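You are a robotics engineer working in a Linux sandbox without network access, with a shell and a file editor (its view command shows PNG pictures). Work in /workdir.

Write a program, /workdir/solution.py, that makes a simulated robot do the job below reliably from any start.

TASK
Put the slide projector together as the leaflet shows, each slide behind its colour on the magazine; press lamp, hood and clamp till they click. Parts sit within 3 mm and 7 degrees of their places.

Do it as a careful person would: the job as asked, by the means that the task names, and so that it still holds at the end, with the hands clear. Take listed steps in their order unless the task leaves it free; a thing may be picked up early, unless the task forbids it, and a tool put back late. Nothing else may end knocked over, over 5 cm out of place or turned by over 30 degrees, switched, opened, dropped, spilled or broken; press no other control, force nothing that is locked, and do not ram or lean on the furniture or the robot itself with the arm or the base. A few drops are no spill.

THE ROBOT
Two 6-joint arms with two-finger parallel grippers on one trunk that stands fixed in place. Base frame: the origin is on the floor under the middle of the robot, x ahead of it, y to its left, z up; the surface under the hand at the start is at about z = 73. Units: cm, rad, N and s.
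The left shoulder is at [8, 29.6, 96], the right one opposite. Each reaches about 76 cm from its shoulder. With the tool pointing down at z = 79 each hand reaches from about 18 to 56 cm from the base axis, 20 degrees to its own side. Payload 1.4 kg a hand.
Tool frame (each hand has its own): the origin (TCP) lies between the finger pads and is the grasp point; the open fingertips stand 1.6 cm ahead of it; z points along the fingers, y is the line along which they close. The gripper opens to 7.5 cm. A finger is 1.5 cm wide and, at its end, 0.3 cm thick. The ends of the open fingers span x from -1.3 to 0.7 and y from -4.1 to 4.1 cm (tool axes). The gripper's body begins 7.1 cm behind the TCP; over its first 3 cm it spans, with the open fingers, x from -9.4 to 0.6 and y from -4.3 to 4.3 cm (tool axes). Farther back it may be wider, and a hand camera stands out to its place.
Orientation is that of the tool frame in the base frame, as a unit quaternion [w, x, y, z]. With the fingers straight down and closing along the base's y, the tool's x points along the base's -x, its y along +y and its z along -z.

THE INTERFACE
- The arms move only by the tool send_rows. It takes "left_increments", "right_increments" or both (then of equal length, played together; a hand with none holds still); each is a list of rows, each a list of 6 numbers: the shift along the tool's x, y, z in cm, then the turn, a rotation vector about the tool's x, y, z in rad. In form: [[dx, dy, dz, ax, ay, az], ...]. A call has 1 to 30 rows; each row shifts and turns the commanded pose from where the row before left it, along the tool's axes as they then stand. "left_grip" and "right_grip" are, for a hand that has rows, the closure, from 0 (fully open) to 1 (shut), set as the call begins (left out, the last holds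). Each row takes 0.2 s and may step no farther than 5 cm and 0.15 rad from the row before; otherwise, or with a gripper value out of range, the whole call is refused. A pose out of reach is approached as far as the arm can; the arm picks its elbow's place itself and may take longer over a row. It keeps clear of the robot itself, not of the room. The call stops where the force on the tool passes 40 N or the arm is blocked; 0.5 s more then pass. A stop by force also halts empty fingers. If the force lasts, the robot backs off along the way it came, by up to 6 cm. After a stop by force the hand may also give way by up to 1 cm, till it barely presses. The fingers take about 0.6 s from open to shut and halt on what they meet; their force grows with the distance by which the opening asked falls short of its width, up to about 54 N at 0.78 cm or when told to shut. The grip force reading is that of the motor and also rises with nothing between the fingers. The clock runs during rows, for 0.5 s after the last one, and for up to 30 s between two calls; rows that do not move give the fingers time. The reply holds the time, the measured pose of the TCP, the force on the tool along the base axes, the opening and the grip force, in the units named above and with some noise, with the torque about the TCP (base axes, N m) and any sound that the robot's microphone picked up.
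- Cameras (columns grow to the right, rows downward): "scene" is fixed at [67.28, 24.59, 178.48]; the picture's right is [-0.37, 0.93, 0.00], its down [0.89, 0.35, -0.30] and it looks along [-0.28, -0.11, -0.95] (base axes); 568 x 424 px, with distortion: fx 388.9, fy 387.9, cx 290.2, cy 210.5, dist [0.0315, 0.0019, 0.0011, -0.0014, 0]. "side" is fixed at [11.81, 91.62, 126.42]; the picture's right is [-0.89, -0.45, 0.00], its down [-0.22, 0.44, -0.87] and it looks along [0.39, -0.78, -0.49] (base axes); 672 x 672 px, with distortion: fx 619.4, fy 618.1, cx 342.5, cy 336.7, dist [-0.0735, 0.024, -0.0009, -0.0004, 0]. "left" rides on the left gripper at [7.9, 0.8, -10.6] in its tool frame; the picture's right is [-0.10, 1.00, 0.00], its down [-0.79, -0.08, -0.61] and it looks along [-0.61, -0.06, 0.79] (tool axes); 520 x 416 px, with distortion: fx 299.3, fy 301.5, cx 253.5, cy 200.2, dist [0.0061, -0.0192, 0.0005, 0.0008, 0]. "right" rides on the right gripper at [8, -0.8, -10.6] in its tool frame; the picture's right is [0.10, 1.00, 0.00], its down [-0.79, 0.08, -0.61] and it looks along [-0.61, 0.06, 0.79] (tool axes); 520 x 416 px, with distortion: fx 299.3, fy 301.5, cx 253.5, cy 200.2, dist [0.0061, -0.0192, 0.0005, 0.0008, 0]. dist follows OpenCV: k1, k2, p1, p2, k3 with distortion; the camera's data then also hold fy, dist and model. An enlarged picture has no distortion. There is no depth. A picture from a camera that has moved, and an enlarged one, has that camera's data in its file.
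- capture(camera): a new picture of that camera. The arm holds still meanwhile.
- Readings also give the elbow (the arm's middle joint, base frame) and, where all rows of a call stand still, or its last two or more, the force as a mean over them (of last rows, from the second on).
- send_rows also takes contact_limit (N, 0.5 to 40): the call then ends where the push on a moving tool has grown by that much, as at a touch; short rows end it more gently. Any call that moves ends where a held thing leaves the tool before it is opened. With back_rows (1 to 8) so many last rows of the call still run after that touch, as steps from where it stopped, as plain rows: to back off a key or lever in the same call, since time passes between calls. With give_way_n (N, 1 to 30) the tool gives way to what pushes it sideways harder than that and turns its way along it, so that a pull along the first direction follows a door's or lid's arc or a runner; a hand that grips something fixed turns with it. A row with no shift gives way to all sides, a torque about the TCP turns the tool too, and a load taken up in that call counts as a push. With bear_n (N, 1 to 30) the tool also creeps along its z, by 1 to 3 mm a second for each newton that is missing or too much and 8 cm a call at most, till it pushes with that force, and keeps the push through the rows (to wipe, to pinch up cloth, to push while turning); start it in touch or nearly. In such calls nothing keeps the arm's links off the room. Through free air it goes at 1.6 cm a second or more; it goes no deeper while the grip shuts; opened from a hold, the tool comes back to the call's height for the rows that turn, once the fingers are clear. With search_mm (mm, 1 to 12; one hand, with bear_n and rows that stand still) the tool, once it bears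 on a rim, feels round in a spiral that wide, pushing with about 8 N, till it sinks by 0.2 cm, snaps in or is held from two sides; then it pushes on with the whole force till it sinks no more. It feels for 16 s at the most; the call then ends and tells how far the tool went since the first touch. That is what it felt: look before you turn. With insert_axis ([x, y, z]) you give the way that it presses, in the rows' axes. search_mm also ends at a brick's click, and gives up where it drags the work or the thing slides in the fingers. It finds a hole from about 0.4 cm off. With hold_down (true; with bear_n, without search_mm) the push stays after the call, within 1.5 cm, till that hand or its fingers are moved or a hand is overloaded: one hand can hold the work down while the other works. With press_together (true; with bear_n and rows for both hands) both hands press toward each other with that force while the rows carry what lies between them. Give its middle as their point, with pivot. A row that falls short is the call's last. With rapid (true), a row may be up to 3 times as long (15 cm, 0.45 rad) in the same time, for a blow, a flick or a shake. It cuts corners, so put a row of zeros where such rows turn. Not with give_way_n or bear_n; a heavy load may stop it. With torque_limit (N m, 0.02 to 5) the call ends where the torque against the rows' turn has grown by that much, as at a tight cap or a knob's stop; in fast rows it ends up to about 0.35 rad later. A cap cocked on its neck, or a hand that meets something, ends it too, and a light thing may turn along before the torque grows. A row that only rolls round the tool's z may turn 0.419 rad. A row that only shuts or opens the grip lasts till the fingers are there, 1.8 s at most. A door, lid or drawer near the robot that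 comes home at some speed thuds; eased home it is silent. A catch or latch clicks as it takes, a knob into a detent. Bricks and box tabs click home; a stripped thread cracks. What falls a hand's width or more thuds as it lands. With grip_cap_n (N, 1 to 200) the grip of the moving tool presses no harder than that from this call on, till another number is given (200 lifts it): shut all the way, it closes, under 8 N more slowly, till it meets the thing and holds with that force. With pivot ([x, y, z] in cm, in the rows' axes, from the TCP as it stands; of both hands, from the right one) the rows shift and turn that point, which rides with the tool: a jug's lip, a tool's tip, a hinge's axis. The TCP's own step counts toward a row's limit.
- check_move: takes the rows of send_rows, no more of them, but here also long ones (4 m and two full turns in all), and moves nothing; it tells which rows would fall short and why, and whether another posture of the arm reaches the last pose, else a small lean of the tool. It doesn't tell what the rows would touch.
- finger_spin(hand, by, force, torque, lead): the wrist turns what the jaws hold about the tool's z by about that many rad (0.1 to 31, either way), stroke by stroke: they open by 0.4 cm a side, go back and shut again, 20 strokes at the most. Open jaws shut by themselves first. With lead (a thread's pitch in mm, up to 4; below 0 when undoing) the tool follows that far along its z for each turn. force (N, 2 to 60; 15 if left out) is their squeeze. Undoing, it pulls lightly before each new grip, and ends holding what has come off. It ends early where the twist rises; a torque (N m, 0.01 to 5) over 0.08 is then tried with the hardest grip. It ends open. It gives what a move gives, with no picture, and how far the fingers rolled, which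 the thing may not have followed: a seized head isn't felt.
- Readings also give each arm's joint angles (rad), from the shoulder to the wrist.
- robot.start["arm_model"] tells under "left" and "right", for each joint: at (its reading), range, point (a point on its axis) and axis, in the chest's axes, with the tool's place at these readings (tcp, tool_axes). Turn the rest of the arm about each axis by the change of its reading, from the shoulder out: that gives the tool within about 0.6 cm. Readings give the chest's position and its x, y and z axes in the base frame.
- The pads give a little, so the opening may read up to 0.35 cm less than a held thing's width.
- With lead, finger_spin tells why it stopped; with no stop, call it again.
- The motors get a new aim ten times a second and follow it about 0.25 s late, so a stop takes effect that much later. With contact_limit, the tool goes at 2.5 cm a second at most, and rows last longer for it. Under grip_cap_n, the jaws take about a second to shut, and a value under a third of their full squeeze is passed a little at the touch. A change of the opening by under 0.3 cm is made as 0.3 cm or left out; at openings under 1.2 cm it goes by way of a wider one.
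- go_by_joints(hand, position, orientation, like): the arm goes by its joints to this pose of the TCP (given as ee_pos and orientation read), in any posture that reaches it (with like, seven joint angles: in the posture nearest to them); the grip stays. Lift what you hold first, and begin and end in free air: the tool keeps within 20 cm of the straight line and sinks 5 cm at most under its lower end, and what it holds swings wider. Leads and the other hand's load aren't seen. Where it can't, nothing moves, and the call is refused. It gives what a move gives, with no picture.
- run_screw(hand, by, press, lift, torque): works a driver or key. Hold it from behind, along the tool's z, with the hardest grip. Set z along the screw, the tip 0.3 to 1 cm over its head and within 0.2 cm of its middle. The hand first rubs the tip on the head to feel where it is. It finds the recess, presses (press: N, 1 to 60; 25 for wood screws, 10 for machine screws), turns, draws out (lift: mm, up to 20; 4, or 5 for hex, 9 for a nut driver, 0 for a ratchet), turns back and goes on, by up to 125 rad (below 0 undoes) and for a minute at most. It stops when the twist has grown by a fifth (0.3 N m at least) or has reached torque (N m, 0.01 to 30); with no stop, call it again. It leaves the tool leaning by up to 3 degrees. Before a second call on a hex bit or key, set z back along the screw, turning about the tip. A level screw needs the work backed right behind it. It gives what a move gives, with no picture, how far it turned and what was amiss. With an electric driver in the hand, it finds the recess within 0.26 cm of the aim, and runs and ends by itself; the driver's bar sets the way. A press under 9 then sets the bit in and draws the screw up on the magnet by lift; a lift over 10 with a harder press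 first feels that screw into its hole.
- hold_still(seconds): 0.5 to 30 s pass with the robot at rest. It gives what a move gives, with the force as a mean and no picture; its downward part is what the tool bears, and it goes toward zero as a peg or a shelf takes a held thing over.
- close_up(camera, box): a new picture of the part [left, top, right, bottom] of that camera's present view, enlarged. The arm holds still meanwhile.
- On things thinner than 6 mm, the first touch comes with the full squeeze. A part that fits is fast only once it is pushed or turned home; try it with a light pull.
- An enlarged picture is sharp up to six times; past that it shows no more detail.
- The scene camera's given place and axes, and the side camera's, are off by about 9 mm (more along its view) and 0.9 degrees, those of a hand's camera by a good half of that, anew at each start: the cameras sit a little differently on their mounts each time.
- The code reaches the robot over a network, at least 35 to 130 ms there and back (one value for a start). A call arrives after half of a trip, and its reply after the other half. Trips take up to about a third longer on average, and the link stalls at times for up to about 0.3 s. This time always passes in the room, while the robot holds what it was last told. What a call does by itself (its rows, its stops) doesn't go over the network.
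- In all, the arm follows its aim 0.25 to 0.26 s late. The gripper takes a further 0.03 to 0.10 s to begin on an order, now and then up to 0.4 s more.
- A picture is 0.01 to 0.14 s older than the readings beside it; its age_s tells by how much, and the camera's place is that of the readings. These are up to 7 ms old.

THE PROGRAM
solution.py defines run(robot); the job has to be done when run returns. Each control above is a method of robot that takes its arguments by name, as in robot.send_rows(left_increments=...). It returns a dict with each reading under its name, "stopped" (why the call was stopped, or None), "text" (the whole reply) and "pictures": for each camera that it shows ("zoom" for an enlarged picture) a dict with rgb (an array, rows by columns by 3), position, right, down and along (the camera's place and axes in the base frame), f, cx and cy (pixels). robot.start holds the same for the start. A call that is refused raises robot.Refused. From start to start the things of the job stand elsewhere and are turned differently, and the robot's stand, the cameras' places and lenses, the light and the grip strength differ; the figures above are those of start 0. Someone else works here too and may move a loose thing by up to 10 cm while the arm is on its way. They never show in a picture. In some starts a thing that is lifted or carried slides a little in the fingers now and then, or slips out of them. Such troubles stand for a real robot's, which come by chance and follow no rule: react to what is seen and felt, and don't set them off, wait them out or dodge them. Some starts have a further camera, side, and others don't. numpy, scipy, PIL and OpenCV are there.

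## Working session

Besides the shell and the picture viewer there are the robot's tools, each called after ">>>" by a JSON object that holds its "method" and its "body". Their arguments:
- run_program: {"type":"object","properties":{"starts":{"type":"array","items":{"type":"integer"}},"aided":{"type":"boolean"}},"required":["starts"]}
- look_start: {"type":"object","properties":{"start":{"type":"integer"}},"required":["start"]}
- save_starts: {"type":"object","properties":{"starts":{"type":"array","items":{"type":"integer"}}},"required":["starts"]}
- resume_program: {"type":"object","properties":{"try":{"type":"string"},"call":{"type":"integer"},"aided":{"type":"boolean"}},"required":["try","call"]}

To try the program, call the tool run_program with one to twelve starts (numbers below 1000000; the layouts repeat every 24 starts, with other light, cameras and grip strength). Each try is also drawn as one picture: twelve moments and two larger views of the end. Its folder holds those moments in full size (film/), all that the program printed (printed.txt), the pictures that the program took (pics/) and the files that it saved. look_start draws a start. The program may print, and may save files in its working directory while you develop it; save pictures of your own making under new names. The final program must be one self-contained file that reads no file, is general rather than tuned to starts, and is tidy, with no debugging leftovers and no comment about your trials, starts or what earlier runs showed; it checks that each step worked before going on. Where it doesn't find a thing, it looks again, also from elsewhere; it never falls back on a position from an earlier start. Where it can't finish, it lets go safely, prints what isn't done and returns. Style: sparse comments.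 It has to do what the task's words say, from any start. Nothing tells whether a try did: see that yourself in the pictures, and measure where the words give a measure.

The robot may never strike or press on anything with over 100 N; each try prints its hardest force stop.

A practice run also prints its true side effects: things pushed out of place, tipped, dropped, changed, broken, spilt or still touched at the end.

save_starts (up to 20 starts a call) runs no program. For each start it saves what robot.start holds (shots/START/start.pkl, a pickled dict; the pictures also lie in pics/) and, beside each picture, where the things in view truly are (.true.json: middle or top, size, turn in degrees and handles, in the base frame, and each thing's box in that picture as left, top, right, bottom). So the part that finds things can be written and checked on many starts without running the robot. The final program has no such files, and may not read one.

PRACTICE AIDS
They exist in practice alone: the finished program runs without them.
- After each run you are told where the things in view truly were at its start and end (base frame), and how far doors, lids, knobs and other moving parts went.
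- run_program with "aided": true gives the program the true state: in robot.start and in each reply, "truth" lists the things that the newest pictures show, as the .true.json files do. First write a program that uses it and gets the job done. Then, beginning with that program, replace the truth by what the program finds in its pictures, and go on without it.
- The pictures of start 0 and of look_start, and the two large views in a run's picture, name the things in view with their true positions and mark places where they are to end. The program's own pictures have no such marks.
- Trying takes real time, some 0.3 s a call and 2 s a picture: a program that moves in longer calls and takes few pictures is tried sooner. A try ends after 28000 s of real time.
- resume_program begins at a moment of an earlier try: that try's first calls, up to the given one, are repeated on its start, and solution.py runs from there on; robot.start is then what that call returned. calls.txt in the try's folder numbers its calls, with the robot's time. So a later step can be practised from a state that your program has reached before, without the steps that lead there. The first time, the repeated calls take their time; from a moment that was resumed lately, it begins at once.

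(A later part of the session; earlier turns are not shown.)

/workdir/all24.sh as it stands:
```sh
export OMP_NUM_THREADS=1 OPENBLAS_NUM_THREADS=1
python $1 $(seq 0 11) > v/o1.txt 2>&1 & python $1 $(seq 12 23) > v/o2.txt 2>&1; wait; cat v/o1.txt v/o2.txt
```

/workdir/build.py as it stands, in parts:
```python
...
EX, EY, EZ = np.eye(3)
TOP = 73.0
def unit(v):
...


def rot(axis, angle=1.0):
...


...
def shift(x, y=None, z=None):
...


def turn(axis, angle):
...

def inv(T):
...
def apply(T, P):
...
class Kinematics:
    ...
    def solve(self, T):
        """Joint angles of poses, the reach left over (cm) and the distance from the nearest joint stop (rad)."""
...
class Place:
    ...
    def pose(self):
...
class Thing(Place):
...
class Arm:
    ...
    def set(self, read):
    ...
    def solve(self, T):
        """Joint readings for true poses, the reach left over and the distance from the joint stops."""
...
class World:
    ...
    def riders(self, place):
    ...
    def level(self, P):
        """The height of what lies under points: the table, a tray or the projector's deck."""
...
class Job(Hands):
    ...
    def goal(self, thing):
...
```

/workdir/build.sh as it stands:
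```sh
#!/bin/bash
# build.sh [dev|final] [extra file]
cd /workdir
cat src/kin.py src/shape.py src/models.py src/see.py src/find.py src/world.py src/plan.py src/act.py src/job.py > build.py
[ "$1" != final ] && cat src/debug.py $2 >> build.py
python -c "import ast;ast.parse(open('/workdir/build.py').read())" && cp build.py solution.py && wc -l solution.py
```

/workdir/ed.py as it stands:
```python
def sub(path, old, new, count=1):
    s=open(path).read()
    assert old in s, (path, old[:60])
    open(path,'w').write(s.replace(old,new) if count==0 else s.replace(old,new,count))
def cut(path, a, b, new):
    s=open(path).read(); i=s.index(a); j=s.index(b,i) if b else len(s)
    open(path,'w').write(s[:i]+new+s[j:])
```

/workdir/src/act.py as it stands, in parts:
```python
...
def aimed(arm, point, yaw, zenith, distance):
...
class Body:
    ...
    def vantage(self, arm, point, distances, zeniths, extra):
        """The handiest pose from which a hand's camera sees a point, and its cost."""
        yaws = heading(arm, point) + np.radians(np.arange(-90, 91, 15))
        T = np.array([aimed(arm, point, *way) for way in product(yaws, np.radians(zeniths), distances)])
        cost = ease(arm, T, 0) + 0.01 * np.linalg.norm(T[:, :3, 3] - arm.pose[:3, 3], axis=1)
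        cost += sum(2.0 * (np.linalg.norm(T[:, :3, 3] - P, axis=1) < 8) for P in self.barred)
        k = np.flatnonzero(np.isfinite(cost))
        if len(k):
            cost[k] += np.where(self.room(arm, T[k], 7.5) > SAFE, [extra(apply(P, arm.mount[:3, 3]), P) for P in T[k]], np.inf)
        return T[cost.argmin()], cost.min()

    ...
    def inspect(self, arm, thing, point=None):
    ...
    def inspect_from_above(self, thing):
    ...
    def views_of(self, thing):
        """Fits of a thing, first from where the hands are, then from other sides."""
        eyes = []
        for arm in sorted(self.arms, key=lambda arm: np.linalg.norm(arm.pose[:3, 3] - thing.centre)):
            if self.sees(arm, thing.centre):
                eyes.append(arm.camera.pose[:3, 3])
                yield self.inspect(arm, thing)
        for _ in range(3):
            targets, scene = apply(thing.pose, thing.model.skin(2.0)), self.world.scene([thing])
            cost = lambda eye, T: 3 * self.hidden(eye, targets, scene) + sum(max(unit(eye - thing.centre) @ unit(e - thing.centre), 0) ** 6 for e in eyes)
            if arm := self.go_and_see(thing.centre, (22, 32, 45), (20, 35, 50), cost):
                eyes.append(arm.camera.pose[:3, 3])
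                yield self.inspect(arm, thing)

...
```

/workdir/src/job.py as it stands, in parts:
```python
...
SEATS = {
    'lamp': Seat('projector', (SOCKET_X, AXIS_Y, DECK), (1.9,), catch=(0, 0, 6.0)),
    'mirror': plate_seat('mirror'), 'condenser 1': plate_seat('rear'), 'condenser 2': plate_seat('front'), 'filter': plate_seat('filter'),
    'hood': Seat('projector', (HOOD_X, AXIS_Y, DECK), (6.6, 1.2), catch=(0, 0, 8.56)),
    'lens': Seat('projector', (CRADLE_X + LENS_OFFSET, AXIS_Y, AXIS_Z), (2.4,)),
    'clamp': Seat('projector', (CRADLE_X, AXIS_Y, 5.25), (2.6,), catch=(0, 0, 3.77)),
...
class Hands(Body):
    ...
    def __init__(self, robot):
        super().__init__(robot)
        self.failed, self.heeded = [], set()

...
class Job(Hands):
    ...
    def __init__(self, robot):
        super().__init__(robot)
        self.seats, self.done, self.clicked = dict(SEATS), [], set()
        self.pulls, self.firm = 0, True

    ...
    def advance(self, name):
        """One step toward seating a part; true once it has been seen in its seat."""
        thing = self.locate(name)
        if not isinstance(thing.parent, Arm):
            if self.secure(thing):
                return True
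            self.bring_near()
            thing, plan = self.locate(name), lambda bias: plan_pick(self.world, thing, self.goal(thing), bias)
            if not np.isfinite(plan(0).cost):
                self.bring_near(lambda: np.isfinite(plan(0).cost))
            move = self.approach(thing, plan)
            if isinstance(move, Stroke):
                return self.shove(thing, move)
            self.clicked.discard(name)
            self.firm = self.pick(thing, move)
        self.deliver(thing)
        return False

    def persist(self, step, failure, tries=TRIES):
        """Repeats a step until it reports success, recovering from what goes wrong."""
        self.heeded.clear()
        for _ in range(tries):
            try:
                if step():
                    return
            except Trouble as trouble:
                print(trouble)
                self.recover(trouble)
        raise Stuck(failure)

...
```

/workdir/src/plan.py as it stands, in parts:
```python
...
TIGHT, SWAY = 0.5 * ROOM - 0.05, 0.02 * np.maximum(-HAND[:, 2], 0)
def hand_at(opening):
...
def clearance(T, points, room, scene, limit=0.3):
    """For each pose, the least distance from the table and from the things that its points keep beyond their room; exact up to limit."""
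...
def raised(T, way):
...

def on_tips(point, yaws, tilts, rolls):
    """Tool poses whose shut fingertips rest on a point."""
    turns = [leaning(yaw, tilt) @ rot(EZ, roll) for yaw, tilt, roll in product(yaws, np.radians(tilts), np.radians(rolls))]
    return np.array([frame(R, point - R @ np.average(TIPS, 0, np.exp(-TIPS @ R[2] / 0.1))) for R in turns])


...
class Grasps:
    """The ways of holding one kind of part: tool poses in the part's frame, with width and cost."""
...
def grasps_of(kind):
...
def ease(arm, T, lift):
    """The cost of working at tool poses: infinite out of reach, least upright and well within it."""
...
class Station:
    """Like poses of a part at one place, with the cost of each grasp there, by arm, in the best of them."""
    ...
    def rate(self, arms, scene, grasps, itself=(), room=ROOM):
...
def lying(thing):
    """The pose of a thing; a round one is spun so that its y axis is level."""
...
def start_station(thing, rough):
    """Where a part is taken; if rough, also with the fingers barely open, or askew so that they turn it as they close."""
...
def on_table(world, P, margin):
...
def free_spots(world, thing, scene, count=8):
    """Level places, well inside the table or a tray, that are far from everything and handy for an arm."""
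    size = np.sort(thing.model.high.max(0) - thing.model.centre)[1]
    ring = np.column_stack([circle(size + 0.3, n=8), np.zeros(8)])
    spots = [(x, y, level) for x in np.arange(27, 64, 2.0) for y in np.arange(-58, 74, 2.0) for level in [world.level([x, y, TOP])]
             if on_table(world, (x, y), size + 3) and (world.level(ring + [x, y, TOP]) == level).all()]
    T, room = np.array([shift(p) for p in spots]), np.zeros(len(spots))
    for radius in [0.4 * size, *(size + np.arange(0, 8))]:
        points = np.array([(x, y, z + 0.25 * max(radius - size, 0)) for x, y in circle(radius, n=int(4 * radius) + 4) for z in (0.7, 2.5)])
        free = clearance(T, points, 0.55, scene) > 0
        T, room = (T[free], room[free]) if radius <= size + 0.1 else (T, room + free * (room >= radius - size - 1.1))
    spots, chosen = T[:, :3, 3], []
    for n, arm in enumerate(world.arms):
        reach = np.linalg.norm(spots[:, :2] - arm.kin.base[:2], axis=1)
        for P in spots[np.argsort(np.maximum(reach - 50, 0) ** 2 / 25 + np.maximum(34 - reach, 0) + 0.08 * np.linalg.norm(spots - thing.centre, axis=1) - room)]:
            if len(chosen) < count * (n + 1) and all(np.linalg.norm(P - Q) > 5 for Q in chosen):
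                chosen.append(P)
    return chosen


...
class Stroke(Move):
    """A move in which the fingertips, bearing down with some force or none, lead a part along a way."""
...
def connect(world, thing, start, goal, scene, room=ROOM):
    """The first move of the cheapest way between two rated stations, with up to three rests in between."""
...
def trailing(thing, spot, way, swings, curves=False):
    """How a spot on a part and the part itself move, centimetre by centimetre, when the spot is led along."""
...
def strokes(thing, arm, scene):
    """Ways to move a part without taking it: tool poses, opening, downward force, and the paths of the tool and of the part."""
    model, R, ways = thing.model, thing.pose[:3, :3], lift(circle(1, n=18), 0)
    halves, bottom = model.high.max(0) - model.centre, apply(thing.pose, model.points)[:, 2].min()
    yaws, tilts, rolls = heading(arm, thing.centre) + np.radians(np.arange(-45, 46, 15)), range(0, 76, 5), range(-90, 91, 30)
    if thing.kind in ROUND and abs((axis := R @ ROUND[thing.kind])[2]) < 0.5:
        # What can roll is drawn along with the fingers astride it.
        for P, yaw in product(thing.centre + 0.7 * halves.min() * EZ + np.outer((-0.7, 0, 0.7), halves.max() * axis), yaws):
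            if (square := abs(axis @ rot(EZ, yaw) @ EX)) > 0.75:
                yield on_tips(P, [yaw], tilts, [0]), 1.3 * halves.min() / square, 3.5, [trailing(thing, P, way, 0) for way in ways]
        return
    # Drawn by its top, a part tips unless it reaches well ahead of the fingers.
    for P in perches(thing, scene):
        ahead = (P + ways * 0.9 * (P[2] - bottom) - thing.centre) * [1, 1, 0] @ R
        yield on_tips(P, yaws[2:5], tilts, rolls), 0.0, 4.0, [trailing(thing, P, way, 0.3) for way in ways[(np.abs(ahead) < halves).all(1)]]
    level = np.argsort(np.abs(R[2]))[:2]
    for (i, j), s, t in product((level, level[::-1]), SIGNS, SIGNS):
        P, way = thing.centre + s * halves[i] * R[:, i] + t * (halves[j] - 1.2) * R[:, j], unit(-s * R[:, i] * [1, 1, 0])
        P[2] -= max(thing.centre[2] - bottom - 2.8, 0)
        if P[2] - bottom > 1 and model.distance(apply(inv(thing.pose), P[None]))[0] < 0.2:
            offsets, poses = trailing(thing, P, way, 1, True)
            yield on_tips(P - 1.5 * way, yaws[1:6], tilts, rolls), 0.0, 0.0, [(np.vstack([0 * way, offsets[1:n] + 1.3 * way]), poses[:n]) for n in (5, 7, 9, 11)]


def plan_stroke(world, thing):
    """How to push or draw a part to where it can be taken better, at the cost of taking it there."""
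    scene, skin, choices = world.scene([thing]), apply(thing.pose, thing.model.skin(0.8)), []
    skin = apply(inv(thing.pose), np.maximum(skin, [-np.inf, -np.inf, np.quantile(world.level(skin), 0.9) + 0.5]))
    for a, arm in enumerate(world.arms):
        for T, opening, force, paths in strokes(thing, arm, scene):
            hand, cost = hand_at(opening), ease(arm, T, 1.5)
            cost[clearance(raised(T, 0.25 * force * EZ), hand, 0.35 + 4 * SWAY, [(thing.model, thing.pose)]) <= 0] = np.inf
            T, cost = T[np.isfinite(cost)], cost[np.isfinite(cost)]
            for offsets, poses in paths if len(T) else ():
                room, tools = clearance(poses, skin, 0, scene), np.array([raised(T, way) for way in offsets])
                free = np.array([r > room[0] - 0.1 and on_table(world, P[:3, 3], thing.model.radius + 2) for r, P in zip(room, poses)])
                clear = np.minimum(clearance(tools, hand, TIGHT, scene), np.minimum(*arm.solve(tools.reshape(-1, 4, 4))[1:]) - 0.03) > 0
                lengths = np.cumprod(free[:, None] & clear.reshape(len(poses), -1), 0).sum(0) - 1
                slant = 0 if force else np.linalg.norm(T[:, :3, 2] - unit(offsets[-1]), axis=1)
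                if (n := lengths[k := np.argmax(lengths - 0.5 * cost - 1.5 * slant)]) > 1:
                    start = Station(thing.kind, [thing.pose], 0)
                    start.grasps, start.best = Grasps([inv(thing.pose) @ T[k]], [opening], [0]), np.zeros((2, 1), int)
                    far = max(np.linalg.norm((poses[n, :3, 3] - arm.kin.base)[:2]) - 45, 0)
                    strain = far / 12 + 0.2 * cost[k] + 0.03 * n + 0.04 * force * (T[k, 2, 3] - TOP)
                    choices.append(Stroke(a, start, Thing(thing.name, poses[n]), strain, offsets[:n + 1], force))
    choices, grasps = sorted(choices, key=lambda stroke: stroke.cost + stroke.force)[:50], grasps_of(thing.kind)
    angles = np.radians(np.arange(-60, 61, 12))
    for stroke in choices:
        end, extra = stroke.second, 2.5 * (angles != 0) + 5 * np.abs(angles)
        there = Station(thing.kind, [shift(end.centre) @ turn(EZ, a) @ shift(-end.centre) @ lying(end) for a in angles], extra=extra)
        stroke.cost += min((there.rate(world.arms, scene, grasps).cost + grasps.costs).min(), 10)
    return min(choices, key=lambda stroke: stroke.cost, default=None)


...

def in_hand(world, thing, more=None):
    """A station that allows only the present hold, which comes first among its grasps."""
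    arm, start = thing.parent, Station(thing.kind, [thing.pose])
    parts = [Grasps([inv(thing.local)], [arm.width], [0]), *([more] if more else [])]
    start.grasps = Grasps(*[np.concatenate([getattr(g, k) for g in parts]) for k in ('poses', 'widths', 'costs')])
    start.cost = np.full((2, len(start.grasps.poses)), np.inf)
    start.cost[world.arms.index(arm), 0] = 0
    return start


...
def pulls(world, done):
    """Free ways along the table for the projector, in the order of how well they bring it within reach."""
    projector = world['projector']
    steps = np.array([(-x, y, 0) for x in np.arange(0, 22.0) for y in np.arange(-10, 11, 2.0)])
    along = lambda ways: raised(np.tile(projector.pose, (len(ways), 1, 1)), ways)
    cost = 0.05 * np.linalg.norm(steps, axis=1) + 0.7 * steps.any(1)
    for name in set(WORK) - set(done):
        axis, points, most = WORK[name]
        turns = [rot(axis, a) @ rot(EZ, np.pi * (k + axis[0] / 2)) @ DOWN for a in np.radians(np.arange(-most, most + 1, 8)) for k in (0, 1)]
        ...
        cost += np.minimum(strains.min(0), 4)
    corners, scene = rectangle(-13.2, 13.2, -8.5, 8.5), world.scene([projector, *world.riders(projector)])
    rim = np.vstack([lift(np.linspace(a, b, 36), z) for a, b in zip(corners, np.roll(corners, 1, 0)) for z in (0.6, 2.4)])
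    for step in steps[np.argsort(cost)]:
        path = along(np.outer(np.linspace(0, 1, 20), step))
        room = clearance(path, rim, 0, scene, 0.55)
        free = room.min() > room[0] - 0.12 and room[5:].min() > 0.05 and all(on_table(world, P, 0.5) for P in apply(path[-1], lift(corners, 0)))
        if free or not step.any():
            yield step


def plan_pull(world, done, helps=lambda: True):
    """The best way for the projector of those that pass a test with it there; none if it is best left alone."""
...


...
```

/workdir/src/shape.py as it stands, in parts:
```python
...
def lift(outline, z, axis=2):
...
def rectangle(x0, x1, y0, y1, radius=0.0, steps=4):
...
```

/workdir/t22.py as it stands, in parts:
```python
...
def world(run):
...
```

View /workdir/v/a.png

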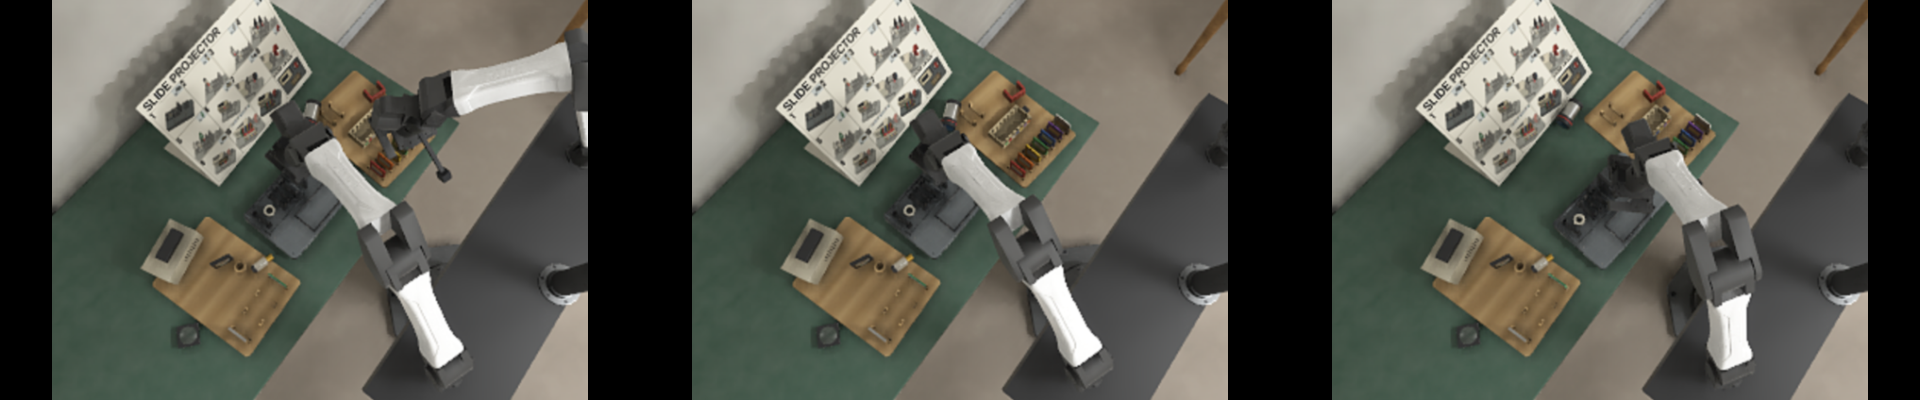

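```bash
cd /workdir && export OMP_NUM_THREADS=1 OPENBLAS_NUM_THREADS=1 && grep -n "NEAR" src/shape.py | head -3 && python - <<'E'
from ed import *
cut('src/plan.py','''    corners, scene = rectangle(-13.2''','''def plan_pull''','''    corners, scene = rectangle(-13.2, 13.2, -8.5, 8.5), world.scene([projector, *world.riders(projector)])
    rim = np.vstack([lift(np.linspace(a, b, 36), z) for a, b in zip(corners, np.roll(corners, 1, 0)) for z in (1.6, 3.4)])
    rooms = np.array([clearance(along(s * steps), rim, 0, [(model, raised(T, EZ)) for model, T in scene], 1.5) for s in np.linspace(0, 1, 20)])
    for k in np.argsort(cost - 0.8 * rooms[5:].min(0) * steps.any(1) + 1.2 * steps.any(1)):
        free = rooms[:, k].min() > min(rooms[0, k], 0.55) - 0.12 and rooms[5:, k].min() > 0.05
        if not steps[k].any() or (free and all(on_table(world, P + steps[k], 0.5) for P in apply(projector.pose, lift(corners, 0)))):
            yield steps[k]


''')
cut('src/plan.py','''        # What can roll is drawn''','''    # Drawn by its top''','''        # What can roll is drawn lengthwise with the fingers astride it, or rolled by them.
        top, radius = thing.centre + 0.7 * halves.min() * EZ, halves.min()
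        for yaw, along in product(yaws, (-0.7, 0, 0.7)):
            if abs(square := axis @ (ahead := rot(EZ, yaw) @ EX)) > 0.75:
                P = top + along * halves.max() * axis
                yield on_tips(P, [yaw], tilts, [0]), 1.3 * radius / abs(square), 3.5, [trailing(thing, P, way, 0) for way in ways]
            elif not along:
                way = unit((square * axis - ahead) * [1, 1, 0])
                yield on_tips(top - 0.8 * radius * way, [yaw], tilts, [0]), 0.0, 2.5, [trailing(thing, top, way, 0)]
        return
''')
cut('src/plan.py','''def plan_stroke''','''def in_hand''','''def hardship(world, thing, scene):
    """How hard a part is to take: by its distance, by the posture, and by how far askew the fingers would be."""
    angles, grasps = np.radians(np.arange(-60, 61, 12)), grasps_of(thing.kind)
    poses = [shift(thing.centre) @ turn(EZ, a) @ shift(-thing.centre) @ lying(thing) for a in angles]
    there = Station(thing.kind, poses, extra=1.5 * (angles != 0) + 7 * np.abs(angles)).rate(world.arms, scene, grasps)
    return min((there.cost + grasps.costs).min(), 12) + max(min(reach_to(arm, thing.centre) for arm in world.arms) - 50, 0) / 5


def plan_stroke(world, thing):
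    """How to push or draw a part to where it is easier to take, if there is a way."""
    scene, skin, choices = world.scene([thing]), apply(thing.pose, thing.model.skin(0.8)), []
    skin = apply(inv(thing.pose), np.maximum(skin, [-np.inf, -np.inf, np.quantile(world.level(skin), 0.9) + 0.5]))
    for a, arm in enumerate(world.arms):
        for T, opening, force, paths in strokes(thing, arm, scene):
            hand, cost = hand_at(opening), ease(arm, T, 1.5)
            cost[clearance(raised(T, 0.25 * force * EZ), hand, 0.35 + 4 * SWAY, [(thing.model, thing.pose)]) <= 0] = np.inf
            T, cost = T[np.isfinite(cost)], cost[np.isfinite(cost)]
            for offsets, poses in paths if len(T) else ():
                room, tools = clearance(poses, skin, 0, scene), np.array([raised(T, way) for way in offsets])
                free = np.array([r > room[0] - 0.1 and on_table(world, P[:3, 3], thing.model.radius + 2) for r, P in zip(room, poses)])
                free &= [reach_to(arm, thing.centre + way) <= max(reach_to(arm, thing.centre), 55) for way in offsets]
                clear = np.minimum(clearance(tools, hand, TIGHT, scene), np.minimum(*arm.solve(tools.reshape(-1, 4, 4))[1:]) - 0.03) > 0
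                lengths = np.cumprod(free[:, None] & clear.reshape(len(poses), -1), 0).sum(0) - 1
                slant = 0 if force else np.linalg.norm(T[:, :3, 2] - unit(offsets[-1]), axis=1)
                if (n := lengths[k := np.argmax(lengths - 0.5 * cost - 1.5 * slant)]) > 1:
                    start, end = Station(thing.kind, [thing.pose], 0), Thing(thing.name, poses[n])
                    start.grasps, start.best = Grasps([inv(thing.pose) @ T[k]], [opening], [0]), np.zeros((2, 1), int)
                    choices.append(Stroke(a, start, end, 0.1 * cost[k] + 0.02 * force * (T[k, 2, 3] - TOP), offsets[:n + 1], force))
    choices = sorted(choices, key=lambda stroke: stroke.cost + reach_to(world.arms[stroke.a], stroke.second.centre) / 12 + bool(stroke.force))[:50]
    for stroke in choices:
        stroke.cost += hardship(world, stroke.second, scene)
    best = min(choices, key=lambda stroke: stroke.cost, default=None)
    return best if best and best.cost < hardship(world, thing, scene) else None


def plan_pick(world, thing, goal, bias):
    """How to take a part on its way to a goal, or to shift it first; bias gives extra costs by arm and grasp."""
    arms, scene, grasps = world.arms, world.scene([thing]), grasps_of(thing.kind)
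    goal.rate(arms, scene, grasps)
    for rough in (False, True):
        start = start_station(thing, rough).rate(arms, scene, grasps, [(thing.model, thing.pose)])
        start.cost += bias
        move = connect(world, thing, start, goal, scene)
        if move.cost < 11:
            break
    awkward = not np.isfinite(move.cost) or start.cost[move.a, move.g] + 3 * abs(start.skews[start.best[move.a, move.g]]) > 3
    return (awkward and thing.parent is None and np.isfinite(goal.cost.min()) and plan_stroke(world, thing)) or move


''')
sub('src/plan.py','''def on_tips''','''def reach_to(arm, point):
    return np.linalg.norm((point - arm.kin.base)[..., :2], axis=-1)


def on_tips''')
sub('src/plan.py','reach = np.linalg.norm(spots[:, :2] - arm.kin.base[:2], axis=1)','reach = reach_to(arm, spots)')
sub('src/act.py','''        T = np.array([aimed(arm, point, *way) for way in product(yaws, np.radians(zeniths), distances)])
        cost = ease(arm, T, 0) + 0.01''','''        ways = np.array(list(product(yaws, np.radians([*zeniths, 64, 73]), [*distances, 58])))
        T = np.array([aimed(arm, point, *way) for way in ways])
        cost = ease(arm, T, 0) + 1.5 * (ways[:, 1:] > [1.1, 55]).sum(1) + 0.01''')
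sub('src/act.py','''                eyes.append(arm.camera.pose[:3, 3])
                yield self.inspect(arm, thing)

    def search''','''                eyes.append(arm.camera.pose[:3, 3])
                yield self.inspect(arm, thing)
        yield self.inspect_from_above(thing)

    def search''')
sub('src/act.py','"""Fits of a thing, first from where the hands are, then from other sides."""','"""Fits of a thing: from where the hands are, from other sides, and from overhead."""')
E
bash all24.sh t4.py 2>&1 | sort -n
```

```text
3:NEAR, BUNCH = 2.5, 12
101:        """Distance of points from the body, up to NEAR, read from a grid that is made at first use."""
102:        cell, corner = max(0.06, self.radius / 170), self.low.min(0) - NEAR
0 x=40 pull [-11.   0.] L w=0.8 c=0.2 tilt=15 |  lamp*5.4 clam*3.9 9s
1 x=40 pull [-9.  0.] L w=0.8 c=0.2 tilt=15 |  drag0N11cm/35/0.5 hood0.4 clam*7.6 8s
2 x=47   lamp*3.7 4s
3 x=41 pull [-9.  2.] L w=0.8 c=0.2 tilt=15 |  lamp*4.4 clam*8.8 6s
4 x=46 pull [-8. -2.] L w=0.8 c=0.4 tilt=30 |  lamp*4.4 hood3.5 clam*11.4 7s
5 x=48 pull [-11.  -2.] L w=0.8 c=0.7 tilt=38 |  lamp*4.8 drag4N10cm/45/5.4 hood*10.6 clam*5.9 6s
6 x=50 pull [-5. -6.] R w=0.8 c=0.4 tilt=30 |  lamp*4.9 cond*4.2 clam*7.0 6s
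7 x=51 pull [-5.  4.] R w=0.8 c=0.9 tilt=46 |  clam*10.7 5s
8 x=47   hood*3.8 3s
9 x=41 pull [-8. -4.] L w=0.8 c=0.2 tilt=8 |  clam*5.4 4s
10 x=40 pull [-11.  -4.] L w=0.8 c=0.3 tilt=15 |  lamp*5.5 cond*4.5 clam*6.4 6s
11 x=44 pull [-7.  2.] L w=0.8 c=0.3 tilt=22 |  lamp*4.5 clam*5.8 5s
12 x=46   lamp*5.2 8s
13 x=51 pull [-4. -2.] L w=0.8 c=0.4 tilt=30 |  lamp*4.8 lens*4.7 clam*14.5 10s
14 x=49 pull [-5. -6.] R w=0.8 c=1.3 tilt=53 |  hood*4.4 lens*5.8 clam*10.5 5s
15 x=45   lamp*4.1 4s
16 x=41 pull [-9. -2.] R w=0.8 c=0.3 tilt=22 |  lamp*4.5 drag4N10cm/30/1.4 hood*4.2 6s
17 x=44 pull [-9.  0.] L w=0.8 c=0.4 tilt=30 |  lamp*4.3 4s
18 x=43 pull [-11.   0.] L w=0.8 c=0.3 tilt=22 |  cond*5.3 drag4N10cm/50/6.0 drag4N10cm/25/1.3 hood0.4 clam*8.2 10s
19 x=48   lamp*6.1 hood*4.0 clam*5.2 5s
20 x=51 pull [-4. -4.] R w=0.8 c=0.3 tilt=15 |  lamp*4.6 mirr*7.2 cond*3.8 clam*8.5 6s
21 x=44 pull [-7.  0.] R w=0.8 c=0.4 tilt=30 |  lamp*5.8 drag0N11cm/45/0.6 hood*7.7 clam*9.1 8s
22 x=51 pull [-12.  -4.] L w=0.8 c=1.2 tilt=53 |  lamp*5.4 cond3.2 cond3.2 hood3.5 pull[-0.  6.] drag4N10cm/65/8.8 lens1.5 10s
23 x=49 pull [-6.  4.] L w=0.8 c=0.3 tilt=23 |  drag4N9cm/35/4.7 drag0N10cm/35/0.2 hood0.6 clam*11.2 maga*3.8 12s
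```

```bash
cd /workdir && export OMP_NUM_THREADS=1 OPENBLAS_NUM_THREADS=1 && python - <<'E'
from ed import *
sub('src/plan.py','def plan_pick(world, thing, goal, bias):','def plan_pick(world, thing, goal, bias, shoves=0):')
sub('src/plan.py','start.skews[start.best[move.a, move.g]]) > 3\n','start.skews[start.best[move.a, move.g]]) > 3 + 0.4 * shoves ** 2\n')
sub('src/job.py','self.failed, self.heeded = [], set()','self.failed, self.heeded, self.shoves, self.firm = [], set(), 0, True')
sub('src/job.py','''        self.seats, self.done, self.clicked = dict(SEATS), [], set()
        self.pulls, self.firm = 0, True''','''        self.seats, self.done, self.clicked, self.pulls = dict(SEATS), [], set(), 0''')
sub('src/job.py','self.goal(thing), bias)\n','self.goal(thing), bias, self.shoves)\n')
sub('src/job.py','''            if isinstance(move, Stroke):
''','''            if isinstance(move, Stroke):
                self.shoves += 1
''')
sub('src/job.py','        self.heeded.clear()\n','        self.heeded, self.shoves = set(), 0\n')
E
./build.sh dev && python chk.py
```

```text
2640 solution.py
undefined set()
unused {'__getattr__', '__getitem__'}
```

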